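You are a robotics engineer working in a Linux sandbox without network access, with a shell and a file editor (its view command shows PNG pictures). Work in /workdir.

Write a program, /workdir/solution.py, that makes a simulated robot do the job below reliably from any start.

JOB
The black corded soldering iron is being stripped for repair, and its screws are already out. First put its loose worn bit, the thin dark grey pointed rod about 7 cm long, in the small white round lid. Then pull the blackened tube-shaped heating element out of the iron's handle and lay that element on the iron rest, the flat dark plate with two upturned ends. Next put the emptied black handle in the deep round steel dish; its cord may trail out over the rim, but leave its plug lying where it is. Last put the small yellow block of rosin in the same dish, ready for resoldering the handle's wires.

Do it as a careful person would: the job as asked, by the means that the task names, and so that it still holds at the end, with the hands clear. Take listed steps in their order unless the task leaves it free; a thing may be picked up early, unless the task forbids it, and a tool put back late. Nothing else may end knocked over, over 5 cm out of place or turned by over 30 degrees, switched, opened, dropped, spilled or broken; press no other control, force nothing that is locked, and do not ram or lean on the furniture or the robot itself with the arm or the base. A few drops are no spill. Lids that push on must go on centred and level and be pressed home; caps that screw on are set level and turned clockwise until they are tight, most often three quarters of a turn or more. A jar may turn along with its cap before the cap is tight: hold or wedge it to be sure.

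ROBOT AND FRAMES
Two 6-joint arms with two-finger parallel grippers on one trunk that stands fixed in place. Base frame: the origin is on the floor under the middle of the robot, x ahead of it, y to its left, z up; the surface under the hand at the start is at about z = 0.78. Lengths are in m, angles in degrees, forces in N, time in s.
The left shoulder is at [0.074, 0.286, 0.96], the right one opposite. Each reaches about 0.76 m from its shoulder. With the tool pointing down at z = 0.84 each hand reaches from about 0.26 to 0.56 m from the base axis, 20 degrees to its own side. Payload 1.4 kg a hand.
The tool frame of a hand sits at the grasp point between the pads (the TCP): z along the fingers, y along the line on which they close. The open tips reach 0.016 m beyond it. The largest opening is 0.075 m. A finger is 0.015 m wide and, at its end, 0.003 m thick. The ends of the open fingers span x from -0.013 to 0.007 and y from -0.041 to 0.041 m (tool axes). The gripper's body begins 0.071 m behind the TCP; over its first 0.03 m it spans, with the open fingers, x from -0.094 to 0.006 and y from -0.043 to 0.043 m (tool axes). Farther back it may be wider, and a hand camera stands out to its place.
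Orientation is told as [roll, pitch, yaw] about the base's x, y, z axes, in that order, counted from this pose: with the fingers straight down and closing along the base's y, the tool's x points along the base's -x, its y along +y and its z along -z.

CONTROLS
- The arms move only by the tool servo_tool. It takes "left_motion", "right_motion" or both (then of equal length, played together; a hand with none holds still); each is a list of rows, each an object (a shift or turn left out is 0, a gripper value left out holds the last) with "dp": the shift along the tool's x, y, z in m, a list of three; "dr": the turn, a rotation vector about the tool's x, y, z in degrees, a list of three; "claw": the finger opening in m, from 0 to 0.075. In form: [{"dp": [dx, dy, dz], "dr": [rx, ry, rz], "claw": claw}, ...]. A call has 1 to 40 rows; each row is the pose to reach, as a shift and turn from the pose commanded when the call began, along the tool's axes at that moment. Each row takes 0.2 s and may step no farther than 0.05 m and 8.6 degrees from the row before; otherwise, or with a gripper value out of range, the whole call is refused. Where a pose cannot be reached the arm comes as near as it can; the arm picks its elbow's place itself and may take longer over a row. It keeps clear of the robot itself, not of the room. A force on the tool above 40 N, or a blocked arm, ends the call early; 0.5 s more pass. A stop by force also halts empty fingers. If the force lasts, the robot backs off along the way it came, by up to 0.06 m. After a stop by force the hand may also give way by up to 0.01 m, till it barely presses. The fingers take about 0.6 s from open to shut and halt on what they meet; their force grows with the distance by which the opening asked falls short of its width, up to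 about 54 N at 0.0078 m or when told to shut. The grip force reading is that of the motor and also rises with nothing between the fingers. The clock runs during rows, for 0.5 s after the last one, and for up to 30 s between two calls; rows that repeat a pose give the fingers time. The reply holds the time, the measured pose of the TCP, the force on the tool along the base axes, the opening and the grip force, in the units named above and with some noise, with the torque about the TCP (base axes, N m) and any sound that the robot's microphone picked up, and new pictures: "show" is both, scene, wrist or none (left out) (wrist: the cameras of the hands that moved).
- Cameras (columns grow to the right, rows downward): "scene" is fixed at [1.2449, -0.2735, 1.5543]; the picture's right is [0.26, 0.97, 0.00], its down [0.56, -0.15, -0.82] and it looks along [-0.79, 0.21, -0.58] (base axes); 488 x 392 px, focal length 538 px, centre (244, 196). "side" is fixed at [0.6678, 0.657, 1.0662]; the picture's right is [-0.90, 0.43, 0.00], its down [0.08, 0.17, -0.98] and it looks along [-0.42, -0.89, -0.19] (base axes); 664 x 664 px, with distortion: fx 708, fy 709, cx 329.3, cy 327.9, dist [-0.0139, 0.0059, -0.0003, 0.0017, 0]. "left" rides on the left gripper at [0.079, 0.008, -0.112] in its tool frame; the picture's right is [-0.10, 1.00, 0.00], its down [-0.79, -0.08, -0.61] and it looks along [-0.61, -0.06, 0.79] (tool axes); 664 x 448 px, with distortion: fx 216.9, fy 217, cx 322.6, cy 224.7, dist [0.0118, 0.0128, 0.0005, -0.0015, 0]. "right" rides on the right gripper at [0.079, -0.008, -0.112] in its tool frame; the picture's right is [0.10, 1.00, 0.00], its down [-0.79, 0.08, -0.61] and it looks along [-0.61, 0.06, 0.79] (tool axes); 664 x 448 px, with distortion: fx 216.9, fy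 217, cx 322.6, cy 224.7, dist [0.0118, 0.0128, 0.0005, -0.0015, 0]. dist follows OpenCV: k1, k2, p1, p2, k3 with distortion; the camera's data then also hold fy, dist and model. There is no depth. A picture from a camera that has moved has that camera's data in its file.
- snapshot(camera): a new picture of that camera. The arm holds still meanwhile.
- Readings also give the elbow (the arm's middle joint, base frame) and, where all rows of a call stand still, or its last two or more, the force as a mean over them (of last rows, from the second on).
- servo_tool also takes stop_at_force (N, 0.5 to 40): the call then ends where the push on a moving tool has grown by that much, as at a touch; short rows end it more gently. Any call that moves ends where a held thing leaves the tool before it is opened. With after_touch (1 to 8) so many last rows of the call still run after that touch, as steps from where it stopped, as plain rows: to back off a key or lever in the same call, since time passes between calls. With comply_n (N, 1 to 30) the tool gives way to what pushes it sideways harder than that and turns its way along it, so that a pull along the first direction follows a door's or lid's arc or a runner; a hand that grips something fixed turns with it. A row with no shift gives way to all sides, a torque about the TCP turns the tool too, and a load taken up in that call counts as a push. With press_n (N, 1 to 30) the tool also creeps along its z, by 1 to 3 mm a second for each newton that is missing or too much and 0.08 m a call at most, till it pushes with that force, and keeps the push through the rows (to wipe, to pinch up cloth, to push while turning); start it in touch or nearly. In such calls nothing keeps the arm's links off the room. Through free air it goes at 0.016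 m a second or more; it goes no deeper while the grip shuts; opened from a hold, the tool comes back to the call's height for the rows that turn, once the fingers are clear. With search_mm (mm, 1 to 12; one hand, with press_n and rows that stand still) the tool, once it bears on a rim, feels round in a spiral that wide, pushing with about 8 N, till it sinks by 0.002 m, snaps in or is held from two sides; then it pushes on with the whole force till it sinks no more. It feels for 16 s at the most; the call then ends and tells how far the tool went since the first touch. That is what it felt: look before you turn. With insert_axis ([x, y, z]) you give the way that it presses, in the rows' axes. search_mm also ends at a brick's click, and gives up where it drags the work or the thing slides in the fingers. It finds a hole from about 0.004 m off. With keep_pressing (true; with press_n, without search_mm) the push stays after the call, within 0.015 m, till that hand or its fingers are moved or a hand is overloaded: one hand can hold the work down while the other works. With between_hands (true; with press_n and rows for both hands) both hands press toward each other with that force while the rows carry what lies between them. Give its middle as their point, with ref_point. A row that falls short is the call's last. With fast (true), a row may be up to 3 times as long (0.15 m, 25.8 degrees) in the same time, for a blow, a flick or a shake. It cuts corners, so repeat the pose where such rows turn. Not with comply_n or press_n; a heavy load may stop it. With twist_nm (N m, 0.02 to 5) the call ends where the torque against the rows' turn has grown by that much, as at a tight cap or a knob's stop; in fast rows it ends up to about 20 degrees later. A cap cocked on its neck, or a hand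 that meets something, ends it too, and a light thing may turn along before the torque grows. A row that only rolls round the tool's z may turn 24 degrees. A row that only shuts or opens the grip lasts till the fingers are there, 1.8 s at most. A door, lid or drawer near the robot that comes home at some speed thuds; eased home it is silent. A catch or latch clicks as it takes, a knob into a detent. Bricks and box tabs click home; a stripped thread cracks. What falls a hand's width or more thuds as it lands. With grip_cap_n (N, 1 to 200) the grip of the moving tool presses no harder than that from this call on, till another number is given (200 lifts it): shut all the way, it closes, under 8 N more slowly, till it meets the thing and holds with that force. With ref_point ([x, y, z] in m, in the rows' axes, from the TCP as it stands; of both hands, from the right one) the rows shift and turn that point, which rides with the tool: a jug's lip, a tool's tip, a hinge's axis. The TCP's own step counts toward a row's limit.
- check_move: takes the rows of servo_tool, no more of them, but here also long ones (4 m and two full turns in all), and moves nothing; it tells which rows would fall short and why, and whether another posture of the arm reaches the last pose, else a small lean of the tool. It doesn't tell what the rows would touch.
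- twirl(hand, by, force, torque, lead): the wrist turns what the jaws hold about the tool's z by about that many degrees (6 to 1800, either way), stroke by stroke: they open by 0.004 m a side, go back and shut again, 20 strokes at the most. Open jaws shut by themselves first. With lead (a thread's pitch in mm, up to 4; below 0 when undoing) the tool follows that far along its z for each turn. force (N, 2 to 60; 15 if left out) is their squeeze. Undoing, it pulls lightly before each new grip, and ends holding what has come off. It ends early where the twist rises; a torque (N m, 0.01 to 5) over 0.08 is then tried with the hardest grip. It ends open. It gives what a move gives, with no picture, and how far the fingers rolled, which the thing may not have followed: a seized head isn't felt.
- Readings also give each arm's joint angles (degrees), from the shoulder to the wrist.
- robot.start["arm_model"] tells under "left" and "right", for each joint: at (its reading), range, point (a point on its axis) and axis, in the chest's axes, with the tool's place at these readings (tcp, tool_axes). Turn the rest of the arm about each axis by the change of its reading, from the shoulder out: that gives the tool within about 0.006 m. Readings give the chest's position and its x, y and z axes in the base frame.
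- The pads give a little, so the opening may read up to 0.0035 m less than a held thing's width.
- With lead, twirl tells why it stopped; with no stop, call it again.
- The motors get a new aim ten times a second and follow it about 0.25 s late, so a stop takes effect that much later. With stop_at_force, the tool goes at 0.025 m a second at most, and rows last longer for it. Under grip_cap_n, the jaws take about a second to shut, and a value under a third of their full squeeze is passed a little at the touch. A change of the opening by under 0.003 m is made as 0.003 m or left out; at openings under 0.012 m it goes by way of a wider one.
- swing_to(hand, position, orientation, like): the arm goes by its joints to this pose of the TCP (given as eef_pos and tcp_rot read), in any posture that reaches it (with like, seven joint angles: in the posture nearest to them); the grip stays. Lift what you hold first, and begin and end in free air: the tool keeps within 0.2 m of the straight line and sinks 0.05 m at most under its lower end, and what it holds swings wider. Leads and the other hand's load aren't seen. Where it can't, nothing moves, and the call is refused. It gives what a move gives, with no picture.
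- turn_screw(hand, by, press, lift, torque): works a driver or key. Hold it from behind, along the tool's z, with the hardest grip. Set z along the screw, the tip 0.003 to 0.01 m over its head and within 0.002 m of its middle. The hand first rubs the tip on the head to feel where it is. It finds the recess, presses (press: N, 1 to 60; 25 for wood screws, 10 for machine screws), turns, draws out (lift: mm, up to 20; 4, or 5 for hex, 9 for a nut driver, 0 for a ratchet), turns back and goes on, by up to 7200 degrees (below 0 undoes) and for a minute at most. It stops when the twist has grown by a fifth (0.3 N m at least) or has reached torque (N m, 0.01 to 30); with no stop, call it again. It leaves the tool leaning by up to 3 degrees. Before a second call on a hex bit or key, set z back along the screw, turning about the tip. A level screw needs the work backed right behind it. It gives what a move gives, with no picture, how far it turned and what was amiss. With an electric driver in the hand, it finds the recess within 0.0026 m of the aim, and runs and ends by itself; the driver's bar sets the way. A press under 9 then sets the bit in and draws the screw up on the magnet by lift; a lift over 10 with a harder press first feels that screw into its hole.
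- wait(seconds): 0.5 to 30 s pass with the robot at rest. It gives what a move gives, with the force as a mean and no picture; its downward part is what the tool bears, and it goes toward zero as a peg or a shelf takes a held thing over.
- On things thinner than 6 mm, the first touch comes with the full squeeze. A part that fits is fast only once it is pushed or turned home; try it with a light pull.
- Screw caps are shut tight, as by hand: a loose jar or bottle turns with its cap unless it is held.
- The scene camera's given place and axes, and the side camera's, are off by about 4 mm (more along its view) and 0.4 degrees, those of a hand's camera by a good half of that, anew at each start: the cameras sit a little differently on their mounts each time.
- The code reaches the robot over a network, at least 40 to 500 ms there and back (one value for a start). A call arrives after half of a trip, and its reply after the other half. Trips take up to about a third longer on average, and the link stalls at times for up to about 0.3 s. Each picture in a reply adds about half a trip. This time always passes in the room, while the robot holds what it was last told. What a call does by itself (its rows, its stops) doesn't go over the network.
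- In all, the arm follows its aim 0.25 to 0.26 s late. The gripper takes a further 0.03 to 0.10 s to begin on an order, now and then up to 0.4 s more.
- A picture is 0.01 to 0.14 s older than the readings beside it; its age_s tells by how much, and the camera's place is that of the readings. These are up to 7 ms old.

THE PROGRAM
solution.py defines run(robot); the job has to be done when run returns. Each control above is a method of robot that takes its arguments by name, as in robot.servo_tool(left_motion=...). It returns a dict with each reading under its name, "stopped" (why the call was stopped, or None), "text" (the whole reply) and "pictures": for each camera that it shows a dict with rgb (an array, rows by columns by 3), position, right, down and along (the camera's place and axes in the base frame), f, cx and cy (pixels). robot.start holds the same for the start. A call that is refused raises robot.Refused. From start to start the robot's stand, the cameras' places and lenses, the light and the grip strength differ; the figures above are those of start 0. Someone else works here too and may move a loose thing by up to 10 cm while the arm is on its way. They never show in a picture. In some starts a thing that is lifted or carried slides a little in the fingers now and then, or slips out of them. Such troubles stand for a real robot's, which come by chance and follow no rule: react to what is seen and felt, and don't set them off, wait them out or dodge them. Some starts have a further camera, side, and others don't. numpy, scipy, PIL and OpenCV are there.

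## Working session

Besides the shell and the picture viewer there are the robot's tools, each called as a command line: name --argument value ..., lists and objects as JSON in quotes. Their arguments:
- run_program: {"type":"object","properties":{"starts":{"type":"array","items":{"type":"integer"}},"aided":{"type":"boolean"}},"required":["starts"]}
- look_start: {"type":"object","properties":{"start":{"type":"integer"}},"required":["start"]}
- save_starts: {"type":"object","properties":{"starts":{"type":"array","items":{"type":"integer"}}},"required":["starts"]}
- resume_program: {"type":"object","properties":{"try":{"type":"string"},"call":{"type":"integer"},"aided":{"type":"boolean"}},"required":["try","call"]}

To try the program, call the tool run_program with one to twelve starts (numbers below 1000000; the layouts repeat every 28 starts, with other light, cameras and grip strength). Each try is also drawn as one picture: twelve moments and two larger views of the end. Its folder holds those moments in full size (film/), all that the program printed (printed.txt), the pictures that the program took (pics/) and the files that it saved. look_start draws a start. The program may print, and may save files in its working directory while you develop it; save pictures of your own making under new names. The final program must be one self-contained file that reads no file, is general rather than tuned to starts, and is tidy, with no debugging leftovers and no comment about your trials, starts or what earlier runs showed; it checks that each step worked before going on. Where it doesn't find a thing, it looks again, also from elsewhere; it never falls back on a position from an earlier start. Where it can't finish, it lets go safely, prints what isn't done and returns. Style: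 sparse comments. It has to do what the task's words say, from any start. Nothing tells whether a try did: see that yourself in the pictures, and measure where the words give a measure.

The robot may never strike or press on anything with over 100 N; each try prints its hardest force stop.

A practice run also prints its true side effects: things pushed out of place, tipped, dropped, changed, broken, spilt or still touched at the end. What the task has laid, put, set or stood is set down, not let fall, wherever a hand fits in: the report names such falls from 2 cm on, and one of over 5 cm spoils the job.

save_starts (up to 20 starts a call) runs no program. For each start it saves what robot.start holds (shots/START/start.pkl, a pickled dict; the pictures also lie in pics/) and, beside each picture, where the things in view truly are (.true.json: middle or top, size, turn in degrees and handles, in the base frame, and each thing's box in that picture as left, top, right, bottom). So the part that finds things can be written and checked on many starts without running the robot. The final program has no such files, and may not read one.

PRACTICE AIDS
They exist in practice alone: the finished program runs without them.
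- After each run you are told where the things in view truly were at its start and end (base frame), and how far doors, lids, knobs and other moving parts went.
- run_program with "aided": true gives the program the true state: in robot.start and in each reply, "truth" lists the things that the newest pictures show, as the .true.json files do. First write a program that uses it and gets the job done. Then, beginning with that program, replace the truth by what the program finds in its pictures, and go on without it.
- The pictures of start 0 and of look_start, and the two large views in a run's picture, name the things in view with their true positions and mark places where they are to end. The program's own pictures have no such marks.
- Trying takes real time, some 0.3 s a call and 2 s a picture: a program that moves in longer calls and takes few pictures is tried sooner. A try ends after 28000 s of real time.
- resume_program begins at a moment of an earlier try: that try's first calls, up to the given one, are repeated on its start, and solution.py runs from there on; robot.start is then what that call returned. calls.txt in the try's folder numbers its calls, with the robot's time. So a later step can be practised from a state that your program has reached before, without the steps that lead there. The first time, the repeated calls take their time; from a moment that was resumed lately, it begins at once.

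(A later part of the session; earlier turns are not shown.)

```bash
cd /workdir && cat dev/src/g_job.py
```

```text
# ---------------------------------------------------------------- the job

LOOKOUTS = [(0.30, 0.13, 0.95), (0.40, 0.14, 0.93), (0.36, 0.30, 0.95)]
PARKED = (0.29, 0.32, 0.98)
HOVER = 0.045
TRIES_A_STEP = 7
STEPS = {BIT: "the worn bit is not in the lid", ELEMENT: "the heating element is not on the rest",
         HANDLE: "the handle is not in the dish", ROSIN: "the rosin is not in the dish"}


def centred(in_hand):
    """The pose of a thing in the tool's frame once the pads have laid it square between them."""
    axis = np.abs(in_hand[1, :3]).argmax()
    facing = in_hand[:3, axis] * np.sign(in_hand[1, axis])
    return frame(in_hand[:3, 3] * [1, 0, 1], turn(np.cross(facing, [0, 1, 0])) @ in_hand[:3, :3])


class Job:
    def __init__(self, robot):
        self.rig = Rig(robot)
        self.hands = self.left, self.right = self.rig.hands["left"], self.rig.hands["right"]
        self.scene = Scene()
        self.done, self.set_down, self.missing = set(), set(), set()
        self.stripped = False

    # ---- seeing

    def survey(self):
        rig = self.rig
        views = [rig.view_of(camera, picture) for camera, picture in rig.robot.start["pictures"].items()]
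        for x, y, z in LOOKOUTS:
            goals = {hand: hand.joints_for(tool_pose([x, hand.side * y, z]))[0][0] for hand in self.hands}
            rig.sweep({hand: np.linspace(hand.q, q, 12) for hand, q in goals.items()})
            views += rig.wrist_views(self.hands)
        rig.map_bench(views)
        self.scene.take_in(list(rig.keyframes) or views)

    def observe(self, *hands):
        views = [self.rig.locate(view) for view in self.rig.wrist_views(hands)] + self.rig.fixed_views()
        for shape in list(self.scene.poses):
            self.scene.track(shape, views)
        self.missing &= self.scene.unsure
        for hand in hands:
            if hand.holding:
                self.refit_load(hand, views)
        return views

    def refit_load(self, hand, views):
        """See how a thing sits in the fingers; a big change has to fit clearly better."""
        shape, relief, (x, y, z) = hand.holding, self.scene.relief(), hand.pose[:3, :3].T
        if max(shown(shape, hand.load, views, relief).values(), default=0) < 0.25:
            return
        ways = [np.r_[0.01 * x, 0, 0, 0], np.r_[0.008 * z, 0, 0, 0], np.r_[0.002 * y, 0, 0, 0], np.r_[0, 0, 0, 0.17 * y]]
        match = lambda ways, *scales: self.scene.match(shape, hand.load, views, lambda _: ways, relief, scales)
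        pose, score = match(ways[:3], 0.3, 0.15)
        pose, score = max((pose, score + 0.04), match(ways, 1, 0.4, 0.15), key=SCORE)
        pose, score = max((pose, score + 0.04), match(ways, 2.2, 1, 0.4, 0.15), key=SCORE)
        if score > shape.sure:
            hand.in_hand = centred(inverse(hand.pose) @ pose)

    def find(self, shape):
        """Look from further places for a thing that is not where it was thought to be."""
        scene, views = self.scene, []
        if shape in scene.poses and shape not in self.missing:
            return
        spots = [tool_pose([x, side * y, z]) for x, y, z in LOOKOUTS for side in SIDES.values()]
        if shape in scene.poses:
            last = scene.poses[shape]
            spots = [tool_pose(last[:3, 3] + [-0.01, 0, 0.11], yaw, 20) for yaw in (0, -50, 50)] \
                + sorted(spots, key=lambda spot: flat_gap(spot, last))
        for spot in spots:
            costs = {hand: posture_cost(hand, spot[None], FULL_OPEN, scene.relief())[0] for hand in self.hands}
            hand = min(costs, key=lambda h: costs[h] + 3 * bool(h.holding) - 4 * h.side * spot[1, 3])
            if costs[hand] > 10:
                continue
            if hand.holding:
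                self.put(hand)
            self.make_room(hand, spot)
            self.go(hand, spot, FULL_OPEN)
            views = [view for view in views if view.located][-3:] + self.observe(hand)
            if not scene.sure(shape):
                scene.search(shape, views)
            if scene.sure(shape):
                self.missing.discard(shape)
                return
        raise Setback(f"the {shape.name} is nowhere to be seen")

    def check(self, shape):
        self.done.discard(shape)
        for thing in (HOME[shape], shape):
            self.missing |= {thing} & self.scene.unsure
            self.find(thing)
        if not self.scene.at_home(shape):
            raise Setback(STEPS[shape])
        self.done.add(shape)

    # ---- planning

    def best_target(self, shape, hand, in_hand, width, targets, relief):
        """The best of some poses for a thing that is held so, and its cost."""
        poses, costs = targets
        tools, tilts = laying(shape, poses, in_hand)
        tools = off_floor(tools, self.scene.floor_at(poses[0]), width)
        costs = costs + posture_cost(hand, tools, width + 0.008, relief) + 3 * (tools[:, 2, 0] + 0.42) ** 2 + tilts / 5
        if hand.holding:
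            costs += 0.15 * np.linalg.norm(turn_of(tools[:, :3, :3] @ hand.pose[:3, :3].T), axis=1)
        return poses[costs.argmin()], costs.min()

    def choose_grasp(self, shape, hands, then):
        """The cost, hand, grasp and width that suit both the thing where it lies and what `then` rates."""
        grip, pose, relief = GRIPS[shape], self.scene.poses[shape], self.scene.relief(shape)
        grasps, widths, dislikes = grip.choices()
        options = []
        for hand, width in itertools.product(hands, set(widths)):
            index = np.flatnonzero(widths == width)
            tools = off_floor(pose @ grasps[index], self.scene.floor_at(pose) - 0.0005, width + grip.slack)
            costs = dislikes[index] + posture_cost(hand, tools, width + grip.slack, relief)
            options += [(cost, hand, inverse(pose) @ tool, width) for cost, tool in zip(costs, tools)]
        best = (np.inf, None, None, None)
        for cost, hand, grasp, width in sorted(options, key=COST)[:40]:
            if cost < best[0]:
                best = min(best, (cost + then(hand, inverse(grasp), width), hand, grasp, width), key=COST)
        return best

    def plan_pull(self, hand, in_hand, width):
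        """The cost, the tool pose for holding the iron out, and the other hand's grasp on its element."""
        scene, helper, relief = self.scene, self.rig.other(hand), self.scene.relief(IRON)
        middle = frame(scene.first_poses[:, :3, 3].mean(0))
        irons = np.array([frame([x, y, BENCH + 0.06], about("z", yaw * helper.side)) for x in np.arange(0.28, 0.47, 0.03)
                          for y in np.arange(-0.12, 0.13, 0.04) for yaw in (70, 85, 100)])
        tools, recoil = irons @ inverse(in_hand), 0.08 * irons[:, :3, 0]
        costs = relief.crowding(moved(irons, thing_cloud(IRON))) + 8 * flat_gap(irons @ ELEMENT_SEAT, middle)
        costs += posture_cost(hand, tools, width, relief) + posture_cost(hand, shifted(tools, -recoil), width, relief) / 2
        if ROSIN in scene.poses:
            costs += 20 * np.maximum(0.11 - flat_gap(irons @ frame([-0.1, 0, 0]), scene.poses[ROSIN]), 0)
        best = np.argsort(costs)[:30]
        irons, tools, recoil, costs = irons[best], tools[best], recoil[best], costs[best]
        own = cKDTree(moved(inverse(in_hand), hand_cloud(round(width, 3))))
        grasps, (thickness, *_), dislikes = GRIPS[ELEMENT].choices()
        opening, options = thickness + GRIPS[ELEMENT].slack, []
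        for grasp, dislike in zip(ELEMENT_SEAT @ grasps, dislikes):
            if grasp[0, 0] > 0 and own.query(moved(grasp, hand_cloud(opening)))[0].min() > 0.025:
                total = costs + dislike + posture_cost(helper, irons @ grasp, opening, relief)
                total += posture_cost(helper, shifted(irons @ grasp, recoil), opening, relief) / 2
                total += self.best_target(ELEMENT, helper, inverse(grasp) @ ELEMENT_SEAT, thickness, scene.homes(ELEMENT), relief)[1]
                options.append((total.min(), tools[total.argmin()], grasp))
        return min(options, key=COST, default=(np.inf, None, None))

    # ---- moving

    def go(self, hand, goal, claw=None):
        other = self.rig.other(hand)
        in_the_way = [moved(other.pose, other.cloud())] if other.holding and other.holding is not IRON else []
        self.rig.travel(hand, goal, self.scene.relief(also=in_the_way), claw)

    def park(self, hand):
        x, y, z = PARKED
        goal = tool_pose([x, hand.side * y, z])
        if differ(hand.pose, goal, 0.03, 15):
            self.go(hand, goal)

    def make_room(self, hand, goal):
        other = self.rig.other(hand)
        if other.holding and flat_gap(other.load, goal) < 0.22:
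            self.put(other)
        if not other.holding:
            self.park(other)

    def approach(self, hand, goal, heights, watched):
        """Come down on a goal in stages, looking before each; false if a watched thing has moved."""
        scene, top = self.scene, hand.pose[2, 3]
        planned = {shape: scene.poses[shape] for shape in watched}
        for stage, height in enumerate(heights):
            self.observe(hand)
            if stage == 0 and watched and watched[0] in scene.unsure:
                self.missing.add(watched[0])
                raise Setback(f"the {watched[0].name} is not where it was")
            if any(differ(pose, scene.poses[shape], 0.007, 8) for shape, pose in planned.items()):
                self.rig.close_in(hand, shifted(hand.pose, (top - hand.pose[2, 3]) * UP))
                return False
            if not self.rig.close_in(hand, shifted(goal(), height * UP), exactly=stage >= 1):
                if hand.holding and stage:
                    break
                raise Setback(f"something is in the way of the {hand.name} hand")
        return True

    def pick(self, shape, hands, then):
        scene = self.scene
        for _ in range(5):
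            cost, hand, grasp, width = self.choose_grasp(shape, [h for h in hands if not h.holding], then)
            if hand is None:
                raise Setback(f"no grasp suits the {shape.name}")
            goal = lambda: scene.poses[shape] @ grasp
            self.make_room(hand, goal())
            self.go(hand, shifted(goal(), HOVER * UP), width + GRIPS[shape].slack)
            if self.approach(hand, goal, (0.012, 0.0, 0.0), [shape]):
                self.rig.grip(hand, 0.0)
                if not width - 0.0045 < hand.opening < width + 0.004:
                    raise Setback(f"the fingers did not close on the {shape.name}")
                hand.holding, hand.in_hand = shape, centred(inverse(hand.pose) @ scene.poses.pop(shape))
                self.set_down.discard(shape)
                self.rig.slide(hand, shifted(hand.pose, 0.02 * UP), 0.008)
                self.observe(hand)
                return hand
        raise Setback(f"the {shape.name} does not keep still")

    def put(self, hand, vessel=None):
        """Set a hand's load down in a vessel, or else on the open bench."""
        scene, shape = self.scene, hand.holding
        watched = [vessel] + [s for s in scene.poses if HOME.get(s) is vessel] if vessel else []
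        lift = max(vessel.height - FLOORS[vessel] + 0.012, 0.022) if vessel else 0.022
        for _ in range(5):
            targets = scene.homes(shape) if vessel else scene.free_spots(shape, hand.load)
            target, _ = self.best_target(shape, hand, hand.in_hand, hand.opening, targets, scene.relief())
            anchor = lambda: scene.poses[vessel][:3, 3] if vessel else 0
            offset = shifted(target, -anchor())
            tool = lambda: laying(shape, shifted(offset, anchor())[None], hand.in_hand)[0][0]
            goal = lambda: off_floor(tool(), scene.floor_at(target), hand.opening)
            self.go(hand, shifted(goal(), lift * UP))
            if self.approach(hand, goal, (lift / 2 + 0.003, 0.005, -0.0015), watched):
                self.let_go(hand)
                self.set_down.add(shape)
                self.observe(hand)
                return
        raise Setback(f"found no steady place for the {shape.name}")

    def let_go(self, hand):
        if hand.holding:
            self.scene.expect(hand.holding, hand.load)
        hand.holding = None
        self.rig.grip(hand, min(hand.opening + 0.011, FULL_OPEN))
        self.rig.slide(hand, shifted(hand.pose, 0.06 * UP), 0.012)

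    # ---- the steps

    def strip(self):
        """Hold the iron out with one hand and pull its element out with the other."""
        rig, hand, helper = self.rig, self.right, self.left
        if helper.holding:
            self.put(helper)
        if not hand.holding:
            self.find(IRON)
            self.pick(IRON, [hand], lambda *grasp: self.plan_pull(*grasp)[0])
        _, tool, grasp = self.plan_pull(hand, hand.in_hand, hand.opening)
        if tool is None:
            self.put(hand)
            raise Setback("the grip on the iron leaves no room for the other hand")
        self.go(hand, tool)
        self.observe(hand)
        (thickness, *_), slack = GRIPS[ELEMENT].widths.values(), GRIPS[ELEMENT].slack
        self.go(helper, hand.load @ grasp @ frame([0, 0, -0.055]), thickness + slack)
        for back in (0.025, 0.0, 0.0):
            self.observe(helper, hand)
            rig.close_in(helper, hand.load @ grasp @ frame([0, 0, -back]), exactly=back == 0)
        rig.grip(helper, 0.0)
        if abs(helper.opening - thickness) > 0.003:
            raise Setback("the fingers did not close on the element")
        helper.holding, helper.in_hand = ELEMENT, centred(inverse(helper.pose) @ hand.load @ ELEMENT_SEAT)
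        self.pull_apart()
        self.observe(helper, hand)

    def pull_apart(self):
        """Draw the hands apart a little at a time, high enough for their recoil."""
        rig, relief, axis = self.rig, self.scene.relief(), self.right.load[:3, 0]
        ways = {self.right: -axis, self.left: axis}
        began = {hand: hand.pose for hand in ways}
        spread_by = lambda gap, lift: {
            hand: hand.way_through(shifted(began[hand], way * gap / 2 + lift * UP), hand.q) for hand, way in ways.items()}
        rig.heard, lift = "", 0.0
        for _ in range(20):
            spread = sum((hand.pose[:3, 3] - began[hand][:3, 3]) @ way for hand, way in ways.items())
            recoils = [moved(hand.true_poses(hand.q + hand.lag)[0], hand.cloud()) for hand in ways]
            lift += max(0, max(map(relief.sunk, recoils)) + 0.012)
            rig.play(spread_by(spread + 0.017, lift), 0.006, keep_load=True)
            if self.came_apart():
                self.right.holding, self.stripped = HANDLE, True
                rig.play(spread_by(0.08, 0), 0.012)
                return
        raise Setback("the element does not come out")

    def came_apart(self):
        gap = apart(self.left.load, self.right.load @ ELEMENT_SEAT)[0]
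        return "pop" in self.rig.heard or gap > 0.06 and not (self.left.empty or self.right.empty)

    def deliver(self, shape):
        scene, vessel = self.scene, HOME[shape]
        self.find(vessel)
        if shape is ELEMENT and not self.stripped:
            self.strip()
        hand = next((hand for hand in self.hands if hand.holding is shape), None)
        if hand is None:
            self.find(shape)
            if not (shape in self.set_down and scene.at_home(shape)):
                targets, relief = scene.homes(shape), scene.relief(shape)
                hand = self.pick(shape, self.hands, lambda *grasp: self.best_target(shape, *grasp, targets, relief)[1])
        if hand:
            if not self.rig.other(hand).holding:
                self.park(self.rig.other(hand))
            self.put(hand, vessel)
        self.check(shape)

    def review(self):
        for hand in self.hands:
            self.park(hand)
        self.observe(*self.hands)
        for shape in STEPS:
            self.check(shape)

    def recover(self):
        """Work out what each hand still has, take the strain off, and look again."""
        left, right = self.hands
        if right.holding is IRON and left.holding is ELEMENT:
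            if self.came_apart():
                right.holding, self.stripped = HANDLE, True
            elif right.empty and not left.empty:
                right.holding, left.holding, left.in_hand = None, IRON, left.in_hand @ inverse(ELEMENT_SEAT)
            else:
                left.holding = None
        for hand in self.hands:
            if hand.holding and hand.empty:
                self.scene.expect(hand.holding, hand.load)
                self.missing.add(hand.holding)
                hand.holding = None
        self.rig.play({hand: hand.q[None] for hand in self.hands}, 0.012)
        for hand in self.hands:
            if not hand.holding and hand.pose[2, 3] < BENCH + 0.1:
                self.let_go(hand)
        self.observe(*self.hands)

    def work(self):
        self.survey()
        setbacks = collections.Counter()
        while max(setbacks.values(), default=0) < TRIES_A_STEP:
            try:
                if setbacks:
                    self.recover()
                for shape in STEPS:
                    if shape not in self.done:
                        self.deliver(shape)
                return self.review()
            except (Setback, self.rig.robot.Refused) as trouble:
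                print(f"Setback: {trouble}.")
                setbacks[len(self.done)] += 1

    def wind_up(self):
        """Set down whatever is still held and take the hands away."""
        for _ in range(3):
            try:
                if any(hand.holding for hand in self.hands) or len(self.done) < len(STEPS):
                    self.recover()
                for hand in self.hands:
                    if hand.holding:
                        self.put(hand)
                    self.park(hand)
                return
            except (Setback, self.rig.robot.Refused) as trouble:
                print(f"Setback: {trouble}.")


def run(robot):
    job = Job(robot)
    try:
        job.work()
    except (Setback, robot.Refused) as trouble:
        print(f"Giving up: {trouble}.")
    job.wind_up()
    undone = [text for shape, text in STEPS.items() if shape not in job.done]
    print(f"Not done: {'; '.join(undone)}." if undone else "All four steps are done.")
```

```bash
cd /workdir && for n in $(seq 0 39); do if ls shots/$n/pics/ | grep -q side; then echo -n "$n:side "; else echo -n "$n:NO "; fi; done; echo; cat dev/debug_tail.py; cat dev/lib.py; cat dev/v2.py; cat dev/e6.py; cat dev/e3.py
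```

```text
0:side 1:side 2:side 3:side 4:side 5:side 6:side 7:side 8:side 9:side 10:side 11:side 12:side 13:side 14:side 15:side 16:side 17:side 18:side 19:side 20:side 21:side 22:side 23:side 24:side 25:side 26:side 27:side 28:side 29:side 30:side 31:side 32:side 33:side 34:side 35:side 36:side 37:side 38:side 39:side 


# ================= development only =================
import pickle, traceback, time
np.set_printoptions(suppress=True, linewidth=200, precision=1, legacy='1.25')
_LOG, _VIEWS, _TRUTH = [], [], {}
_NAMES = {'bit': 'old soldering bit', 'iron': 'soldering iron', 'handle': 'soldering iron', 'element': 'iron heating element',
          'rosin': 'block of rosin', 'lid': 'cloudy tub lid', 'dish': 'steel parts dish', 'rest': 'soldering iron rest'}


def _strip(r):
    r = dict(r)
    if 'pictures' in r:
        r['pictures'] = {c: {k: v for k, v in p.items() if k != 'rgb'} for c, p in r['pictures'].items()}
    return r


_GOAL = {}
def _miss(h, r):
    g = _GOAL.pop(h, None)
    return '' if g is None else f" miss={(np.array(r[h + '_eef_pos']) - g) * 1000}"


_play = Rig.play
def _played(rig, joints, *a, **k):
    for hand, q in joints.items(): _GOAL[hand.name] = hand.chain.forward(q[-1])[0][0, :3, 3]
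    return _play(rig, joints, *a, **k)
Rig.play = _played


class _Proxy:
    def __init__(self, robot):
        self._r, self.start, self.Refused, self.n = robot, robot.start, robot.Refused, 0
        _LOG.append(('start', {}, _strip(robot.start)))
        for t in robot.start.get('truth') or []: _TRUTH[t['name']] = t

    def __getattr__(self, name):
        def call(**k):
            self.n += 1
            r = getattr(self._r, name)(**k)
            _LOG.append((name, k, _strip(r)))
            for t in r.get('truth') or []: _TRUTH[t['name']] = t
            if r.get('stopped'): print('STOPPED', r['stopped'])
            if name == 'servo_tool' and (k.get('show') != 'wrist' or r.get('heard')):
                for h in SIDES:
                    if h + '_motion' in k:
                        rows = k[h + '_motion']
                        print(f"   [{self.n}] t={r['time_s']} {h} rows={len(rows)} pos={np.array(r[h + '_eef_pos']) * 1000} rot={r[h + '_tcp_rot']} F={r[h + '_contact_force']} w={r[h + '_grip_width'] * 1000:.1f} {r['stopped'] or ''}{_miss(h, r)}",
                              *[f"{kk}={v}" for kk, v in r.items() if 'sound' in kk or 'heard' in kk], *[f"{kk}={v}" for kk, v in k.items() if 'motion' not in kk and kk != 'show'])
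            return r
        return call


def _wrap(cls, name, after):
    inner = getattr(cls, name)
    def outer(self, *a, **k):
        out = inner(self, *a, **k)
        after(self, out, *a, **k)
        return out
    setattr(cls, name, outer)


_SCORES = {}
_fit = fit
def fit(shape, *a, **k):
    out = _fit(shape, *a, **k)
    _SCORES.setdefault(shape.name, []).append(round(float(out[1]), 2))
    return out


def _err(name, pose):
    t = _TRUTH.get(_NAMES[name])
    e = '' if not t else f" err={(pose[:3, 3] - t['centre'])[:2 if name in ('lid', 'dish', 'rest') else 3] * 1000}"
    return f"{name} {pose[:3, 3] * 1000} h={heading(pose):.0f} s={np.degrees(np.arcsin(pose[2, 0])):.0f}{e} {_SCORES.get(name, [])[:7]}"


_SHOWN = {}
def _state(job, out, *a, **k):
    sc_ = job.scene
    for s, p in sc_.poses.items():
        sc = _SCORES.get(s.name, [1])
        if s not in _SHOWN or apart(_SHOWN[s], p)[0] > 0.0015 or s in sc_.unsure or 0 < sc[0] < s.sure:
            print('      ', _err(s.name, p), 'UNSURE' if s in sc_.unsure else '')
            _SHOWN[s] = p
    for h in job.hands:
        if h.holding:
            _SHOWN.pop(h.holding, None)
            if h.holding.name in _SCORES: print('       HELD', _err(h.holding.name, h.load), 'in_hand', h.in_hand[:3, 3] * 1000, f'{np.degrees(np.arcsin(h.in_hand[2, 0])):.1f}')
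    _LOG.append(('state', job.rig.robot.n, {'poses': {s.name: p for s, p in sc_.poses.items()}, 'truth': dict(_TRUTH), 'scores': dict(_SCORES),
                 'held': {h.holding.name: h.load for h in job.hands if h.holding}}))
    _SCORES.clear()


def _viewed(rig, view, camera, picture):
    view.n = rig.robot.n
    _VIEWS.append(dict(n=view.n, camera=camera, pose=view.pose, hands={h.name: (h.pose, h.opening) for h in rig.hands.values()}))
    view.record = _VIEWS[-1]


_locate = Rig.locate
def _located(rig, view):
    hand = rig.hands[view.camera]; before = hand.pose
    _locate(rig, view)
    view.record.update(pose=view.pose, located=view.located); view.record['hands'][hand.name] = (hand.pose, hand.opening)
    print(f"     look[{view.n}] {hand.name} {'' if view.located else 'UNLOCATED '}shift={twist_between(before, hand.pose)[:3] * 1000} {apart(before, hand.pose)[1]:.1f}deg keys={len(rig.keyframes)}")
    return view


def _mapped(rig, out, views):
    for v in views: v.record.update(pose=v.pose, located=v.located)
    print('map', ' '.join(v.camera + ('' if v.located else '-UNLOCATED') for v in views), [(h.name, np.degrees(h.offset)) for h in rig.hands.values()])


def _announce(name):
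    inner = getattr(Job, name)
    def outer(self, *a, **k):
        print('==', name, *[x.name for x in a if hasattr(x, 'name')])
        return inner(self, *a, **k)
    setattr(Job, name, outer)


Rig.locate = _located
_wrap(Rig, 'view_of', _viewed)
_wrap(Rig, 'map_bench', _mapped)
_wrap(Job, 'observe', _state)
_wrap(Job, 'survey', _state)
_wrap(Scene, 'search', lambda sc, out, shape, v: v and print('       search', shape.name, sc.sure(shape), _SCORES.get(shape.name, [])[-10:]))
_wrap(Job, 'choose_grasp', lambda job, out, shape, *a: print('GRASP', shape.name, round(out[0], 2), *((out[1].name, out[2][:3, 3] * 1000, out[2][:3, 2] * 10, out[3]) if out[1] else ())))
for _n in ('pick', 'put', 'strip', 'pull_apart', 'review', 'recover', 'wind_up'): _announce(_n)
_run = run


def run(robot):
    t0 = time.process_time()
    try:
        _run(_Proxy(robot))
    except Exception:
        print(traceback.format_exc())
    finally:
        print('cpu', round(time.process_time() - t0), 'calls', len([e for e in _LOG if e[0] != 'state']), 'pictures', len(_VIEWS))
        pickle.dump((_LOG, _VIEWS), open('log.pkl', 'wb'))
import glob,pickle,json,time,sys
for f in sorted(glob.glob('/workdir/dev/src/*.py')): exec(compile(open(f).read(),f,'exec'))
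np.set_printoptions(suppress=True,linewidth=220,legacy='1.25',precision=4)
def start(s): return pickle.load(open(f'/workdir/shots/{s}/start.pkl','rb'))
def truth(s):
    T={}
    for f in glob.glob(f'/workdir/shots/{s%4}/pics/*.true.json'):
        for t in json.load(open(f))['things']: T[t['name']]=t
    return T
def draw(view,items,K=3,size=(480,360),centre=None,gamma=0.7):
    c=view.project((items[0][1][:3,3] if centre is None else centre)[None])[0]
    A=np.array([[K,0,size[0]/2-K*c[0]],[0,K,size[1]/2-K*c[1]]])
    im=cv2.warpAffine((255*(view.rgb[:,:,::-1]/255)**gamma).astype('u1'),A,size,flags=cv2.INTER_CUBIC)
    for shape,pose in items:
        P,N=outline(view.project,shape.solids(pose),len(shape.parts),6/K)
        for u in view.project(P)@A[:,:2].T+A[:,2]:
            cv2.circle(im,(int(round(u[0])),int(round(u[1]))),1,(0,255,0),-1)
    return im
def sheet(ims,cols,out='/workdir/dev/m1.png'):
    h=max(i.shape[0] for i in ims); w=max(i.shape[1] for i in ims)
    M=np.zeros((h*((len(ims)+cols-1)//cols),w*cols,3),np.uint8)
    for k,i in enumerate(ims): M[k//cols*h:k//cols*h+i.shape[0],k%cols*w:k%cols*w+i.shape[1]]=i
    cv2.imwrite(out,M)
def label(im,t):
    cv2.putText(im,str(t),(4,16),0,0.5,(0,0,0),3); cv2.putText(im,str(t),(4,16),0,0.5,(0,255,255),1); return im
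SH={s.name:s for s in (BIT,IRON,HANDLE,ELEMENT,ROSIN,LID,DISH,REST)}
class Run:
    def __init__(self,tag):
        self.dir=sorted(glob.glob(f'/workdir/runs/{tag}*'))[0]
        self.log,self.recs=pickle.load(open(self.dir+'/log.pkl','rb'))
        files=sorted(glob.glob(self.dir+'/pics/*.png'),key=lambda f:int(f.split('/')[-1].split('_')[0]))
        self.pics={(0,c):(p,f'{self.dir}/pics/000_{c}.png') for c,p in self.log[0][2]['pictures'].items()}
        files=[f for f in files if not f.split('/')[-1].startswith('000_')]
        n=0; self.calls={}
        for name,k,r in self.log[1:]:
            if name=='state': continue
            n+=1; self.calls[n]=(name,k,r)
            for c,p in (r.get('pictures') or {}).items():
                f=next(f for f in files if f.endswith(c+'.png')); files.remove(f); self.pics[(n,c)]=(p,f)
        self.states={k:r for name,k,r in self.log if name=='state'}
    def picture(self,n,c):
        p,f=self.pics[(n,c)]; return {**p,'rgb':cv2.imread(f)[:,:,::-1].copy()}
    def view(self,n,c=None):
        r=next(r for r in self.recs if r['n']==n and c in (None,r['camera']))
        v=View(r['camera'],self.picture(n,r['camera'])); v.pose=r['pose']; v.n=n; v.hands=r['hands']; v.located=r.get('located')
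        if not hasattr(self,'hands'):
            st={**self.log[0][2],'pictures':{c:self.picture(0,c) for c in SIDES}}; self.hands={h:Hand(h,st) for h in SIDES}
        for h,H in self.hands.items():
            H.read(next((self.calls[m][2] for m in range(n,0,-1) if 'left_eef_pos' in self.calls[m][2]),self.log[0][2])); H.rest=twist_between(H.chain.forward(H.q)[0][0],r['hands'][h][0])
        v.clear=1-v.cover([s for H in self.hands.values() for s in H.solids(H.name!=v.camera)],5)
        held=self.states[min([k for k in self.states if k>=n] or [max(self.states)])]['held']
        v.clear_for={SH[k]:v.clear for k in held}
        v.clear=v.clear&(1-v.cover([s for k,p in held.items() for s in SH[k].solids(p)],4))
        return v
    def looks(self):
        """(n, views, state) of each observation"""
        ks=sorted(self.states)
        for a,b in zip(ks,ks[1:]):
            yield b,[(r['n'],r['camera']) for r in self.recs if a<r['n']<=b],self.states[b]
    def state(self,n):
        k=min([k for k in self.states if k>=n] or [max(self.states)]); s=self.states[k]; return {**s['poses'],**s['held']},s['truth']
    def numbers(self,cams=('left','right','side','scene')): return [r['n'] for r in self.recs if r['camera'] in cams and r['n']>0]
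def zoomed(view,shape,pose,size=(480,360),fill=0.7,extra=(),gamma=0.7):
    ext=np.ptp(view.project(np.concatenate(shape.solids(pose))),axis=0); K=float(np.clip(fill*min(size[0]/ext[0],size[1]/ext[1]),0.6,8))
    return label(draw(view,[(shape,pose),*extra],K,size,gamma=gamma),f'{view.n} {view.camera} x{K:.1f}')

NAMES={'bit': 'old soldering bit', 'iron': 'soldering iron', 'handle': 'soldering iron', 'element': 'iron heating element',
          'rosin': 'block of rosin', 'lid': 'cloudy tub lid', 'dish': 'steel parts dish', 'rest': 'soldering iron rest'}
exec(open('/workdir/dev/lib.py').read())
R=Run(sys.argv[1]); ims=[]
for a in sys.argv[2:]:
    name,n=a.split(':'); v=R.view(int(n)); P,T=R.state(int(n)); ims.append(zoomed(v,SH[name],P[name],size=(480,330),fill=0.8))
sheet(ims,4)
exec(open('/workdir/dev/lib.py').read())
import copy
def variant(cue,any_edge,parts=None):
    s=copy.copy(HANDLE); s.cue=np.array(cue,np.float32); s.any_edge=any_edge; return s
V={'base':HANDLE,'any.3':variant(DARK,.3),'grey':variant((-.33,-.33,-.33*-1*-1),0),'bright':variant((.5,.5,.5),0),'bright+':variant((.6,.6,.6),.3)}
V.pop('grey')
out={True:[],False:[]}; ims=[]
for tag in ['006_start0','006_start1','006_start2','007_start4','007_start5','007_start6']:
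    R=Run(tag); final=R.states[max(R.states)]['poses']['handle']
    for n,recs,st in R.looks():
        if 'handle' in st['held'] and flat_gap(st['held']['handle'],final)<0.1: continue
        sc=Scene(); sc.poses={SH[k]:p for k,p in st['poses'].items()}; rel=sc.relief(HANDLE)
        on='handle' in st['poses']; p=st['poses']['handle'] if on else final
        views=[R.view(*r) for r in recs if r[1]!='side']
        for v in views: v.clear_for={}
        if plainness(HANDLE,p,views,rel)<0.75: continue
        F=[fit(sh,p,views,on_level(0.006,5),rel) for sh in V.values()]
        out[on].append([f[1] for f in F]+[fit(HANDLE,p,views,in_space(0.006,5),rel)[1]])
        if on and F[0][1]<0.47: print(tag,n,np.round(out[on][-1],2)); ims.append(zoomed(views[0],HANDLE,F[0][0],size=(480,330)))
print(list(V))
for k,a in out.items(): print(k,len(a)); print(np.percentile(a,[0,10,50,90,100],axis=0).round(2))
sheet(ims[:12],4)
# replay of the tracking on logged views
exec(open('/workdir/dev/lib.py').read())
np.set_printoptions(precision=1)
class FH: pass
for tag in sys.argv[2:]:
    R=Run(tag); prev=R.states[min(R.states)]; t0=time.process_time()
    first=[R.view(r['n'],r['camera']) for r in R.recs if r['n']<=min(R.states)]
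    for v in first: v.located=True
    if sys.argv[1]=='noside': first=[v for v in first if v.camera!='side']
    sc=Scene(); sc.take_in(first); print(tag,[s.name for s in sc.poses],round(time.process_time()-t0))
    for n,recs,st in R.looks():
        T=st['truth']; views=[R.view(*r) for r in recs]
        if sys.argv[1]=='noside': views=[v for v in views if v.camera!='side']
        for v in views: v.clear_for={s.name:c for s,c in v.clear_for.items()}
        for k in st['held']: sc.poses.pop(SH[k],None)
        for k,p in prev['held'].items():
            if k in st['poses']: sc.expect(SH[k],st['poses'][k] if np.linalg.norm(st['poses'][k][:2,3]-p[:2,3])<0.01 else p)
        out=[]
        for s in list(sc.poses):
            pl=plainness(s,sc.poses[s],views,sc.relief(s)); sc.track(s,views)
            e=(sc.poses[s][:2,3]-T[NAMES[s.name]]['centre'][:2])*1000
            out.append(f"{s.name[:3]}{pl*10:.0f}"+('?' if s in sc.unsure else '')+(f'{e}' if np.linalg.norm(e)>4.5 else ''))
        for k,p in st['held'].items(): out.append(f'HELD {k} {max(shown(SH[k],p,views,sc.relief()).values(),default=0):.2f}')
        print(' ',n,''.join(v.camera[0] for v in views),' '.join(out)); prev=st
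    print('cpu',round(time.process_time()-t0))
```

```bash
cd /workdir && cat runs/008_start8/printed.txt | cut -c1-260 | tail -n 90
```

```text
   [115] t=166.7 left rows=2 pos=[363.1 227.4 805.7] rot=[3.6, -36.1, -3.7] F=[-2.7, 3.4, 1.7] w=13.9  miss=[-3.6  1.6 -2.7]
   [116] t=168.0 left rows=3 pos=[365.2 226.6 795.8] rot=[3.5, -36.4, -3.7] F=[0.0, 0.9, 2.5] w=13.9  miss=[-1.6  0.8 -2.2]
     look[117] left shift=[ 0.4 -0.  -1.8] 0.2deg keys=15
       HELD element [383.1 225.6 808.1] h=180 s=-2 err=[3.1 4.6 0.1] [0.76, 0.76, 0.76] in_hand [-11.9  -0.   14.6] -39.9
   [120] t=171.4 left rows=2 pos=[365.  226.7 787.2] rot=[3.4, -36.7, -3.6] F=[-0.3, 0.6, 2.4] w=13.9  miss=[-1.5  0.9 -2.7]
   [121] t=172.2 left rows=1 pos=[364.5 226.8 787. ] rot=[3.4, -36.5, -3.6] F=[0.7, -0.4, -2.8] w=13.9  miss=[-2.   1.  -2.9]
   [122] t=173.1 left rows=1 pos=[366.9 225.8 790.4] rot=[3.1, -37.2, -3.4] F=[-3.0, 2.8, -1.1] w=13.9  miss=[0.4 0.  0.5]
     look[123] left shift=[-0.3  0.4 -0.3] 0.1deg keys=15
       HELD element [384.3 225.  804. ] h=180 s=-3 err=[2.3 5.  0. ] [0.73, 0.74, 0.74] in_hand [-11.9  -0.   14.4] -39.9
   [126] t=176.9 left rows=4 pos=[367.6 225.5 783.7] rot=[3.1, -37.6, -3.4] F=[-3.2, 2.9, 4.2] w=13.9  miss=[0.6 0.1 1.1]
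   [127] t=178.1 left rows=3 pos=[368.3 225.7 783.7] rot=[3.3, -37.9, -3.4] F=[0.6, 0.7, -0.6] w=24.8 
   [128] t=181.4 left rows=13 pos=[368.2 225.6 853.1] rot=[3.0, -38.3, -3.3] F=[-0.7, -0.5, -2.2] w=24.8  miss=[ 1.3 -0.5  2.3]
     look[129] left shift=[-1.3 -0.6  5.5] 0.1deg keys=15
       element [386.1 226.5 795.5] h=-179 s=-7 err=[ 3.1  5.5 -0.5] [0.62, 0.62] 
   [132] t=187.9 left rows=17 pos=[285.7 320.4 980.8] rot=[-1.5, 5.4, -1.3] F=[-3.3, -0.7, -1.3] w=24.8  miss=[ 1.1 -0.6  0.3]
== put right dish
   [133] t=195.0 right rows=32 pos=[509.3 -73.4 866.1] rot=[0.0, -10.5, 26.6] F=[-6.7, -3.6, -1.7] w=24.1  miss=[-1.3  2.3 -1.2]
     look[134] right shift=[ 2.7 -1.   1.8] 0.3deg keys=16
       HELD handle [531.  -63.6 861. ] h=30 s=-8 err=[1.  3.4 1. ] [0.64, 0.7, 0.7] in_hand [-22.3   0.    9.6] 17.2
   [137] t=200.6 right rows=13 pos=[506.7 -73.8 842.7] rot=[0.1, -12.5, 26.1] F=[7.4, 3.9, -2.1] w=23.9  miss=[-1.2 -0.1 -3.8]
     look[138] right shift=[-0.9 -0.6 -1.1] 0.1deg keys=16
       HELD handle [528.5 -64.5 837.1] h=30 s=-6 err=[1.5 3.5 1.1] [0.71, 0.7, 0.7] in_hand [-22.    0.    9.6] 17.2
   [141] t=204.4 right rows=4 pos=[507.8 -72.8 830.2] rot=[0.1, -13.1, 26.4] F=[-8.0, -4.3, -1.1] w=23.9  miss=[-1.1 -0.3  0.5]
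     look[142] right shift=[ 0.3 -0.4  0.6] 0.1deg keys=16
       HELD handle [529.7 -63.7 826.1] h=30 s=-6 err=[0.7 3.3 1.1] [0.64, 0.65, 0.65] in_hand [-21.7   0.    9.1] 17.2
   [145] t=207.9 right rows=2 pos=[509.2 -71.4 825.8] rot=[0.1, -13.4, 26.4] F=[6.5, 3.5, 1.8] w=23.9  miss=[0.1 0.2 3.6]
   [146] t=208.8 right rows=1 pos=[509.  -72.5 824.5] rot=[0.3, -13.3, 26.6] F=[10.4, 4.8, 4.0] w=23.9  miss=[-0.1 -0.9  2.3]
   [147] t=209.6 right rows=1 pos=[509.  -71.9 824.7] rot=[0.1, -13.2, 26.4] F=[-6.6, -2.9, 1.6] w=23.9  miss=[-0.1 -0.3  2.5]
   [148] t=210.6 right rows=2 pos=[509.3 -71.9 825.4] rot=[0.1, -13.3, 26.4] F=[2.5, 0.7, 1.1] w=23.9 
   [149] t=211.9 right rows=3 pos=[509.3 -71.8 825.5] rot=[0.1, -13.3, 26.4] F=[0.6, 0.0, -0.1] w=34.9 
   [150] t=214.9 right rows=12 pos=[513.2 -70.5 888.6] rot=[0.1, -14.1, 26.4] F=[1.1, -0.3, 0.3] w=34.9  miss=[3.1 0.9 3.1]
     look[151] right shift=[0.3 1.2 0.2] 0.1deg keys=16
       handle [530.8 -62.9 819. ] h=30 s=-6 err=[1.8 3.1 0. ] [0.38, 0.18, 0.22, 0.16, 0.22, 0.28, 0.25] 
== pick rosin
GRASP rosin 1.14 left [ 0.   5.5 11.2] [-0.  -4.4 -9. ] 0.035
   [154] t=225.4 right rows=29 pos=[ 289.2 -317.3  976.3] rot=[-0.1, -2.4, -3.1] F=[3.4, 0.3, -0.4] w=34.9  miss=[2.8 2.  2.5]
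   [155] t=233.1 left rows=35 pos=[ 249.  -162.2  824.5] rot=[-2.4, -21.2, -89.0] F=[-2.4, 5.7, 0.0] w=52.7  miss=[-0.7  0.7  3.3]
     look[156] left shift=[ -9.   -5.1 -21.5] 0.8deg keys=16
       handle [529.3 -61.9 819. ] h=28 s=-6 err=[0.3 4.1 0. ] [0.62, 0.63] 
   [159] t=236.8 left rows=3 pos=[ 259.4 -157.2  819. ] rot=[-3.0, -21.8, -89.5] F=[-3.5, 4.3, -0.8] w=52.7  miss=[ 0.6  1.  -5.6]
   [160] t=238.2 left rows=4 pos=[ 257.9 -159.   809.6] rot=[-2.8, -22.2, -89.6] F=[0.0, 0.5, 1.1] w=52.7  miss=[-0.9 -0.8  0.3]
     look[161] left shift=[-0.3  0.   0.1] 0.1deg keys=16
   [164] t=242.1 left rows=3 pos=[ 258.5 -159.3  796.1] rot=[-2.5, -21.9, -89.3] F=[3.1, -4.2, 2.0] w=52.7  miss=[-0.6 -1.1 -0.8]
   [165] t=243.0 left rows=1 pos=[ 259.7 -158.4  796.3] rot=[-2.7, -21.9, -88.9] F=[1.8, -3.4, 2.4] w=52.7  miss=[ 0.6 -0.2 -0.6]
     look[166] left shift=[-0.8 -0.1 -0.6] 0.2deg keys=16
   [169] t=246.7 left rows=3 pos=[ 259.6 -158.6  796.2] rot=[-2.6, -21.9, -88.8] F=[1.6, -3.1, 0.2] w=34.2 
   [170] t=248.6 left rows=6 pos=[ 261.  -158.6  814.7] rot=[-2.8, -21.7, -88.6] F=[0.1, 0.0, -2.1] w=34.2  miss=[ 1.4 -0.  -2. ]
     look[171] left shift=[-1.1  0.1 -0.1] 0.1deg keys=16
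       HELD rosin [ 249.5 -179.6  804.3] h=1 s=-0 err=[ 1.5  3.4 -1.7] [0.69, 0.69, 0.69] in_hand [-2.2  0.  14. ] 0.0
== put left dish
   [174] t=257.4 left rows=28 pos=[508.1  -2.9 848. ] rot=[-2.6, -21.4, -54.1] F=[-3.9, 1.6, -0.2] w=34.2  miss=[-0.3  0.6 -2.9]
     look[175] left shift=[-3.3 12.1  2.7] 0.4deg keys=17
       handle [529.3 -61.9 819. ] h=28 s=-5 err=[0.3 4.1 0. ] [0.37, 0.14, 0.31, 0.2, 0.08, 0.25, 0.21] 
       HELD rosin [508.6 -16.1 840.8] h=36 s=-0 err=[ 4.6  0.9 -3.2] [0.51, 0.52, 0.52] in_hand [-3.4 -0.  15.8] 0.0
   [178] t=262.6 left rows=6 pos=[510.  -12.8 848.3] rot=[-2.5, -21.2, -54.3] F=[-4.2, 3.2, -0.1] w=34.2  miss=[0.2 0.2 0.8]
   [179] t=264.1 left rows=4 pos=[511.7 -14.2 838.8] rot=[-2.3, -21.8, -54.4] F=[-1.0, 0.5, 1.5] w=34.2  miss=[ 1.6 -1.   7.1]
     look[180] left shift=[ 0.4  3.  -0.4] 0.2deg keys=17
       handle [529.3 -61.9 819. ] h=28 s=-5 err=[0.3 4.1 0. ] [0.35, 0.18, 0.2, 0.23, 0.14, 0.21, 0.23] 
       HELD rosin [512.9 -25.  832.3] h=36 s=0 err=[ 4.9  1.  -1.7] [0.59, 0.59, 0.59] in_hand [-3.5 -0.  15.3] 0.0
   [183] t=269.1 left rows=4 pos=[509.6 -15.5 812.2] rot=[-2.4, -21.1, -54.4] F=[8.0, -4.3, 0.3] w=34.0  miss=[-0.5  0.8 -1.2]
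   [184] t=270.0 left rows=1 pos=[509.9 -15.8 812.2] rot=[-2.4, -21.0, -54.6] F=[2.3, -1.8, 0.1] w=34.0  miss=[-0.2  0.5 -1.2]
     look[185] left shift=[ 0.2  0.2 -0.1] 0.1deg keys=17
   [188] t=274.5 left rows=2 pos=[510.4 -16.4 808.8] rot=[-2.1, -21.3, -54.7] F=[0.8, -0.1, 0.8] w=34.0  miss=[0.3 0.2 1.9]
   [189] t=275.3 left rows=1 pos=[511.  -17.6 807.7] rot=[-2.1, -21.5, -54.8] F=[1.4, -0.6, 0.5] w=34.0  miss=[ 0.9 -1.   0.8]
   [190] t=276.1 left rows=1 pos=[510.3 -16.9 807.8] rot=[-2.3, -21.2, -54.3] F=[2.8, -2.4, 1.0] w=34.0  miss=[ 0.2 -0.3  0.9]
   [191] t=277.4 left rows=3 pos=[511.5 -16.8 808.3] rot=[-2.2, -21.3, -54.3] F=[-7.8, 4.2, 0.6] w=45.2 
   [192] t=280.7 left rows=13 pos=[508.6 -15.1 855. ] rot=[-2.7, -19.9, -54.2] F=[8.8, -5.9, -0.3] w=45.2  miss=[ -1.3   0.7 -13.2]
     look[193] left shift=[-8.   4.7 -3.2] 0.2deg keys=17
       handle [543.9 -51.4 819. ] h=-137 s=-5 err=[14.9 14.6  0. ] [0.35, 0.2, 0.18, 0.25, 0.31, 0.2, 0.16] 
       rosin [508.2 -22.7 802. ] h=37 s=0 err=[1.2 6.3 0. ] [0.7, 0.7] 
== review
   [196] t=291.0 left rows=31 pos=[ 304.9  307.4 1000.3] rot=[-1.2, 5.4, -1.9] F=[3.0, -1.0, -0.3] w=45.2  miss=[ 2.  -0.4  1.5]
     look[197] left UNLOCATED shift=[0. 0. 0.] 0.0deg keys=17
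     look[197] right shift=[-4.9  6.1 -4.1] 0.8deg keys=18
       handle [543.9 -51.4 819. ] h=-137 s=-5 err=[14.9 14.6  0. ] [0.27, 0.26, 0.18, 0.15, 0.17, 0.22, 0.21] UNSURE
   [200] t=299.2 right rows=15 pos=[ 404.4 -145.8  931.5] rot=[-0.2, -1.5, -4.0] F=[-4.4, -3.6, -2.4] w=75.1  miss=[ 1.5 -0.6  1. ]
     look[201] right shift=[ 2.8 -4.9  3.4] 0.4deg keys=18
       handle [543.9 -51.4 819. ] h=-137 s=-5 err=[14.9 14.6  0. ] [0.36, 0.36, 0.38, 0.24, 0.25, 0.28, 0.15] UNSURE
       search handle False [0.26, 0.14, 0.3, 0.21, 0.24, 0.23, 0.44, 0.37, 0.44, 0.46]
   [204] t=306.7 right rows=10 pos=[ 300.6 -129.2  946.5] rot=[-0.1, -1.4, -3.5] F=[6.6, 2.7, 2.0] w=75.1  miss=[1.1 1.5 1. ]
     look[205] right shift=[-0.5 -0.6 -2.1] 0.2deg keys=18
       handle [543.9 -51.4 819. ] h=-137 s=-5 err=[14.9 14.6  0. ] [0.32, 0.25, 0.31, 0.31, 0.27, 0.27, 0.25] UNSURE
       search handle False [0.25, 0.23, 0.31, 0.23, 0.24, 0.21, 0.21, 0.4, 0.4, 0.32]
   [208] t=314.7 right rows=13 pos=[ 356.9 -301.3  946.5] rot=[-0.4, -1.2, -3.4] F=[-7.0, 2.5, -2.1] w=75.1  miss=[-2.2 -1.5 -1.5]
     look[209] right shift=[-1.9  4.9  0.7] 0.5deg keys=18
       handle [528.1 -62.8 819. ] h=27 s=-6 err=[-0.9  3.2  0. ] [0.29, 0.22, 0.25, 0.25, 0.24, 0.37, 0.3] 
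== wind_up
   [212] t=320.2 right rows=7 pos=[ 290.6 -324.   976.9] rot=[-0.9, -1.1, -3.9] F=[3.6, 0.6, 0.4] w=75.1  miss=[-0.2  0.7  0.9]
All four steps are done.
cpu 61 calls 213 pictures 126
```

```bash
cd /workdir && python3 dev/v2.py 008_start8 handle:151 handle:152 handle:153 handle:156 handle:175 handle:180 handle:193 handle:201 handle:205 handle:209 handle:194 handle:195
```

```text
(no output)
```

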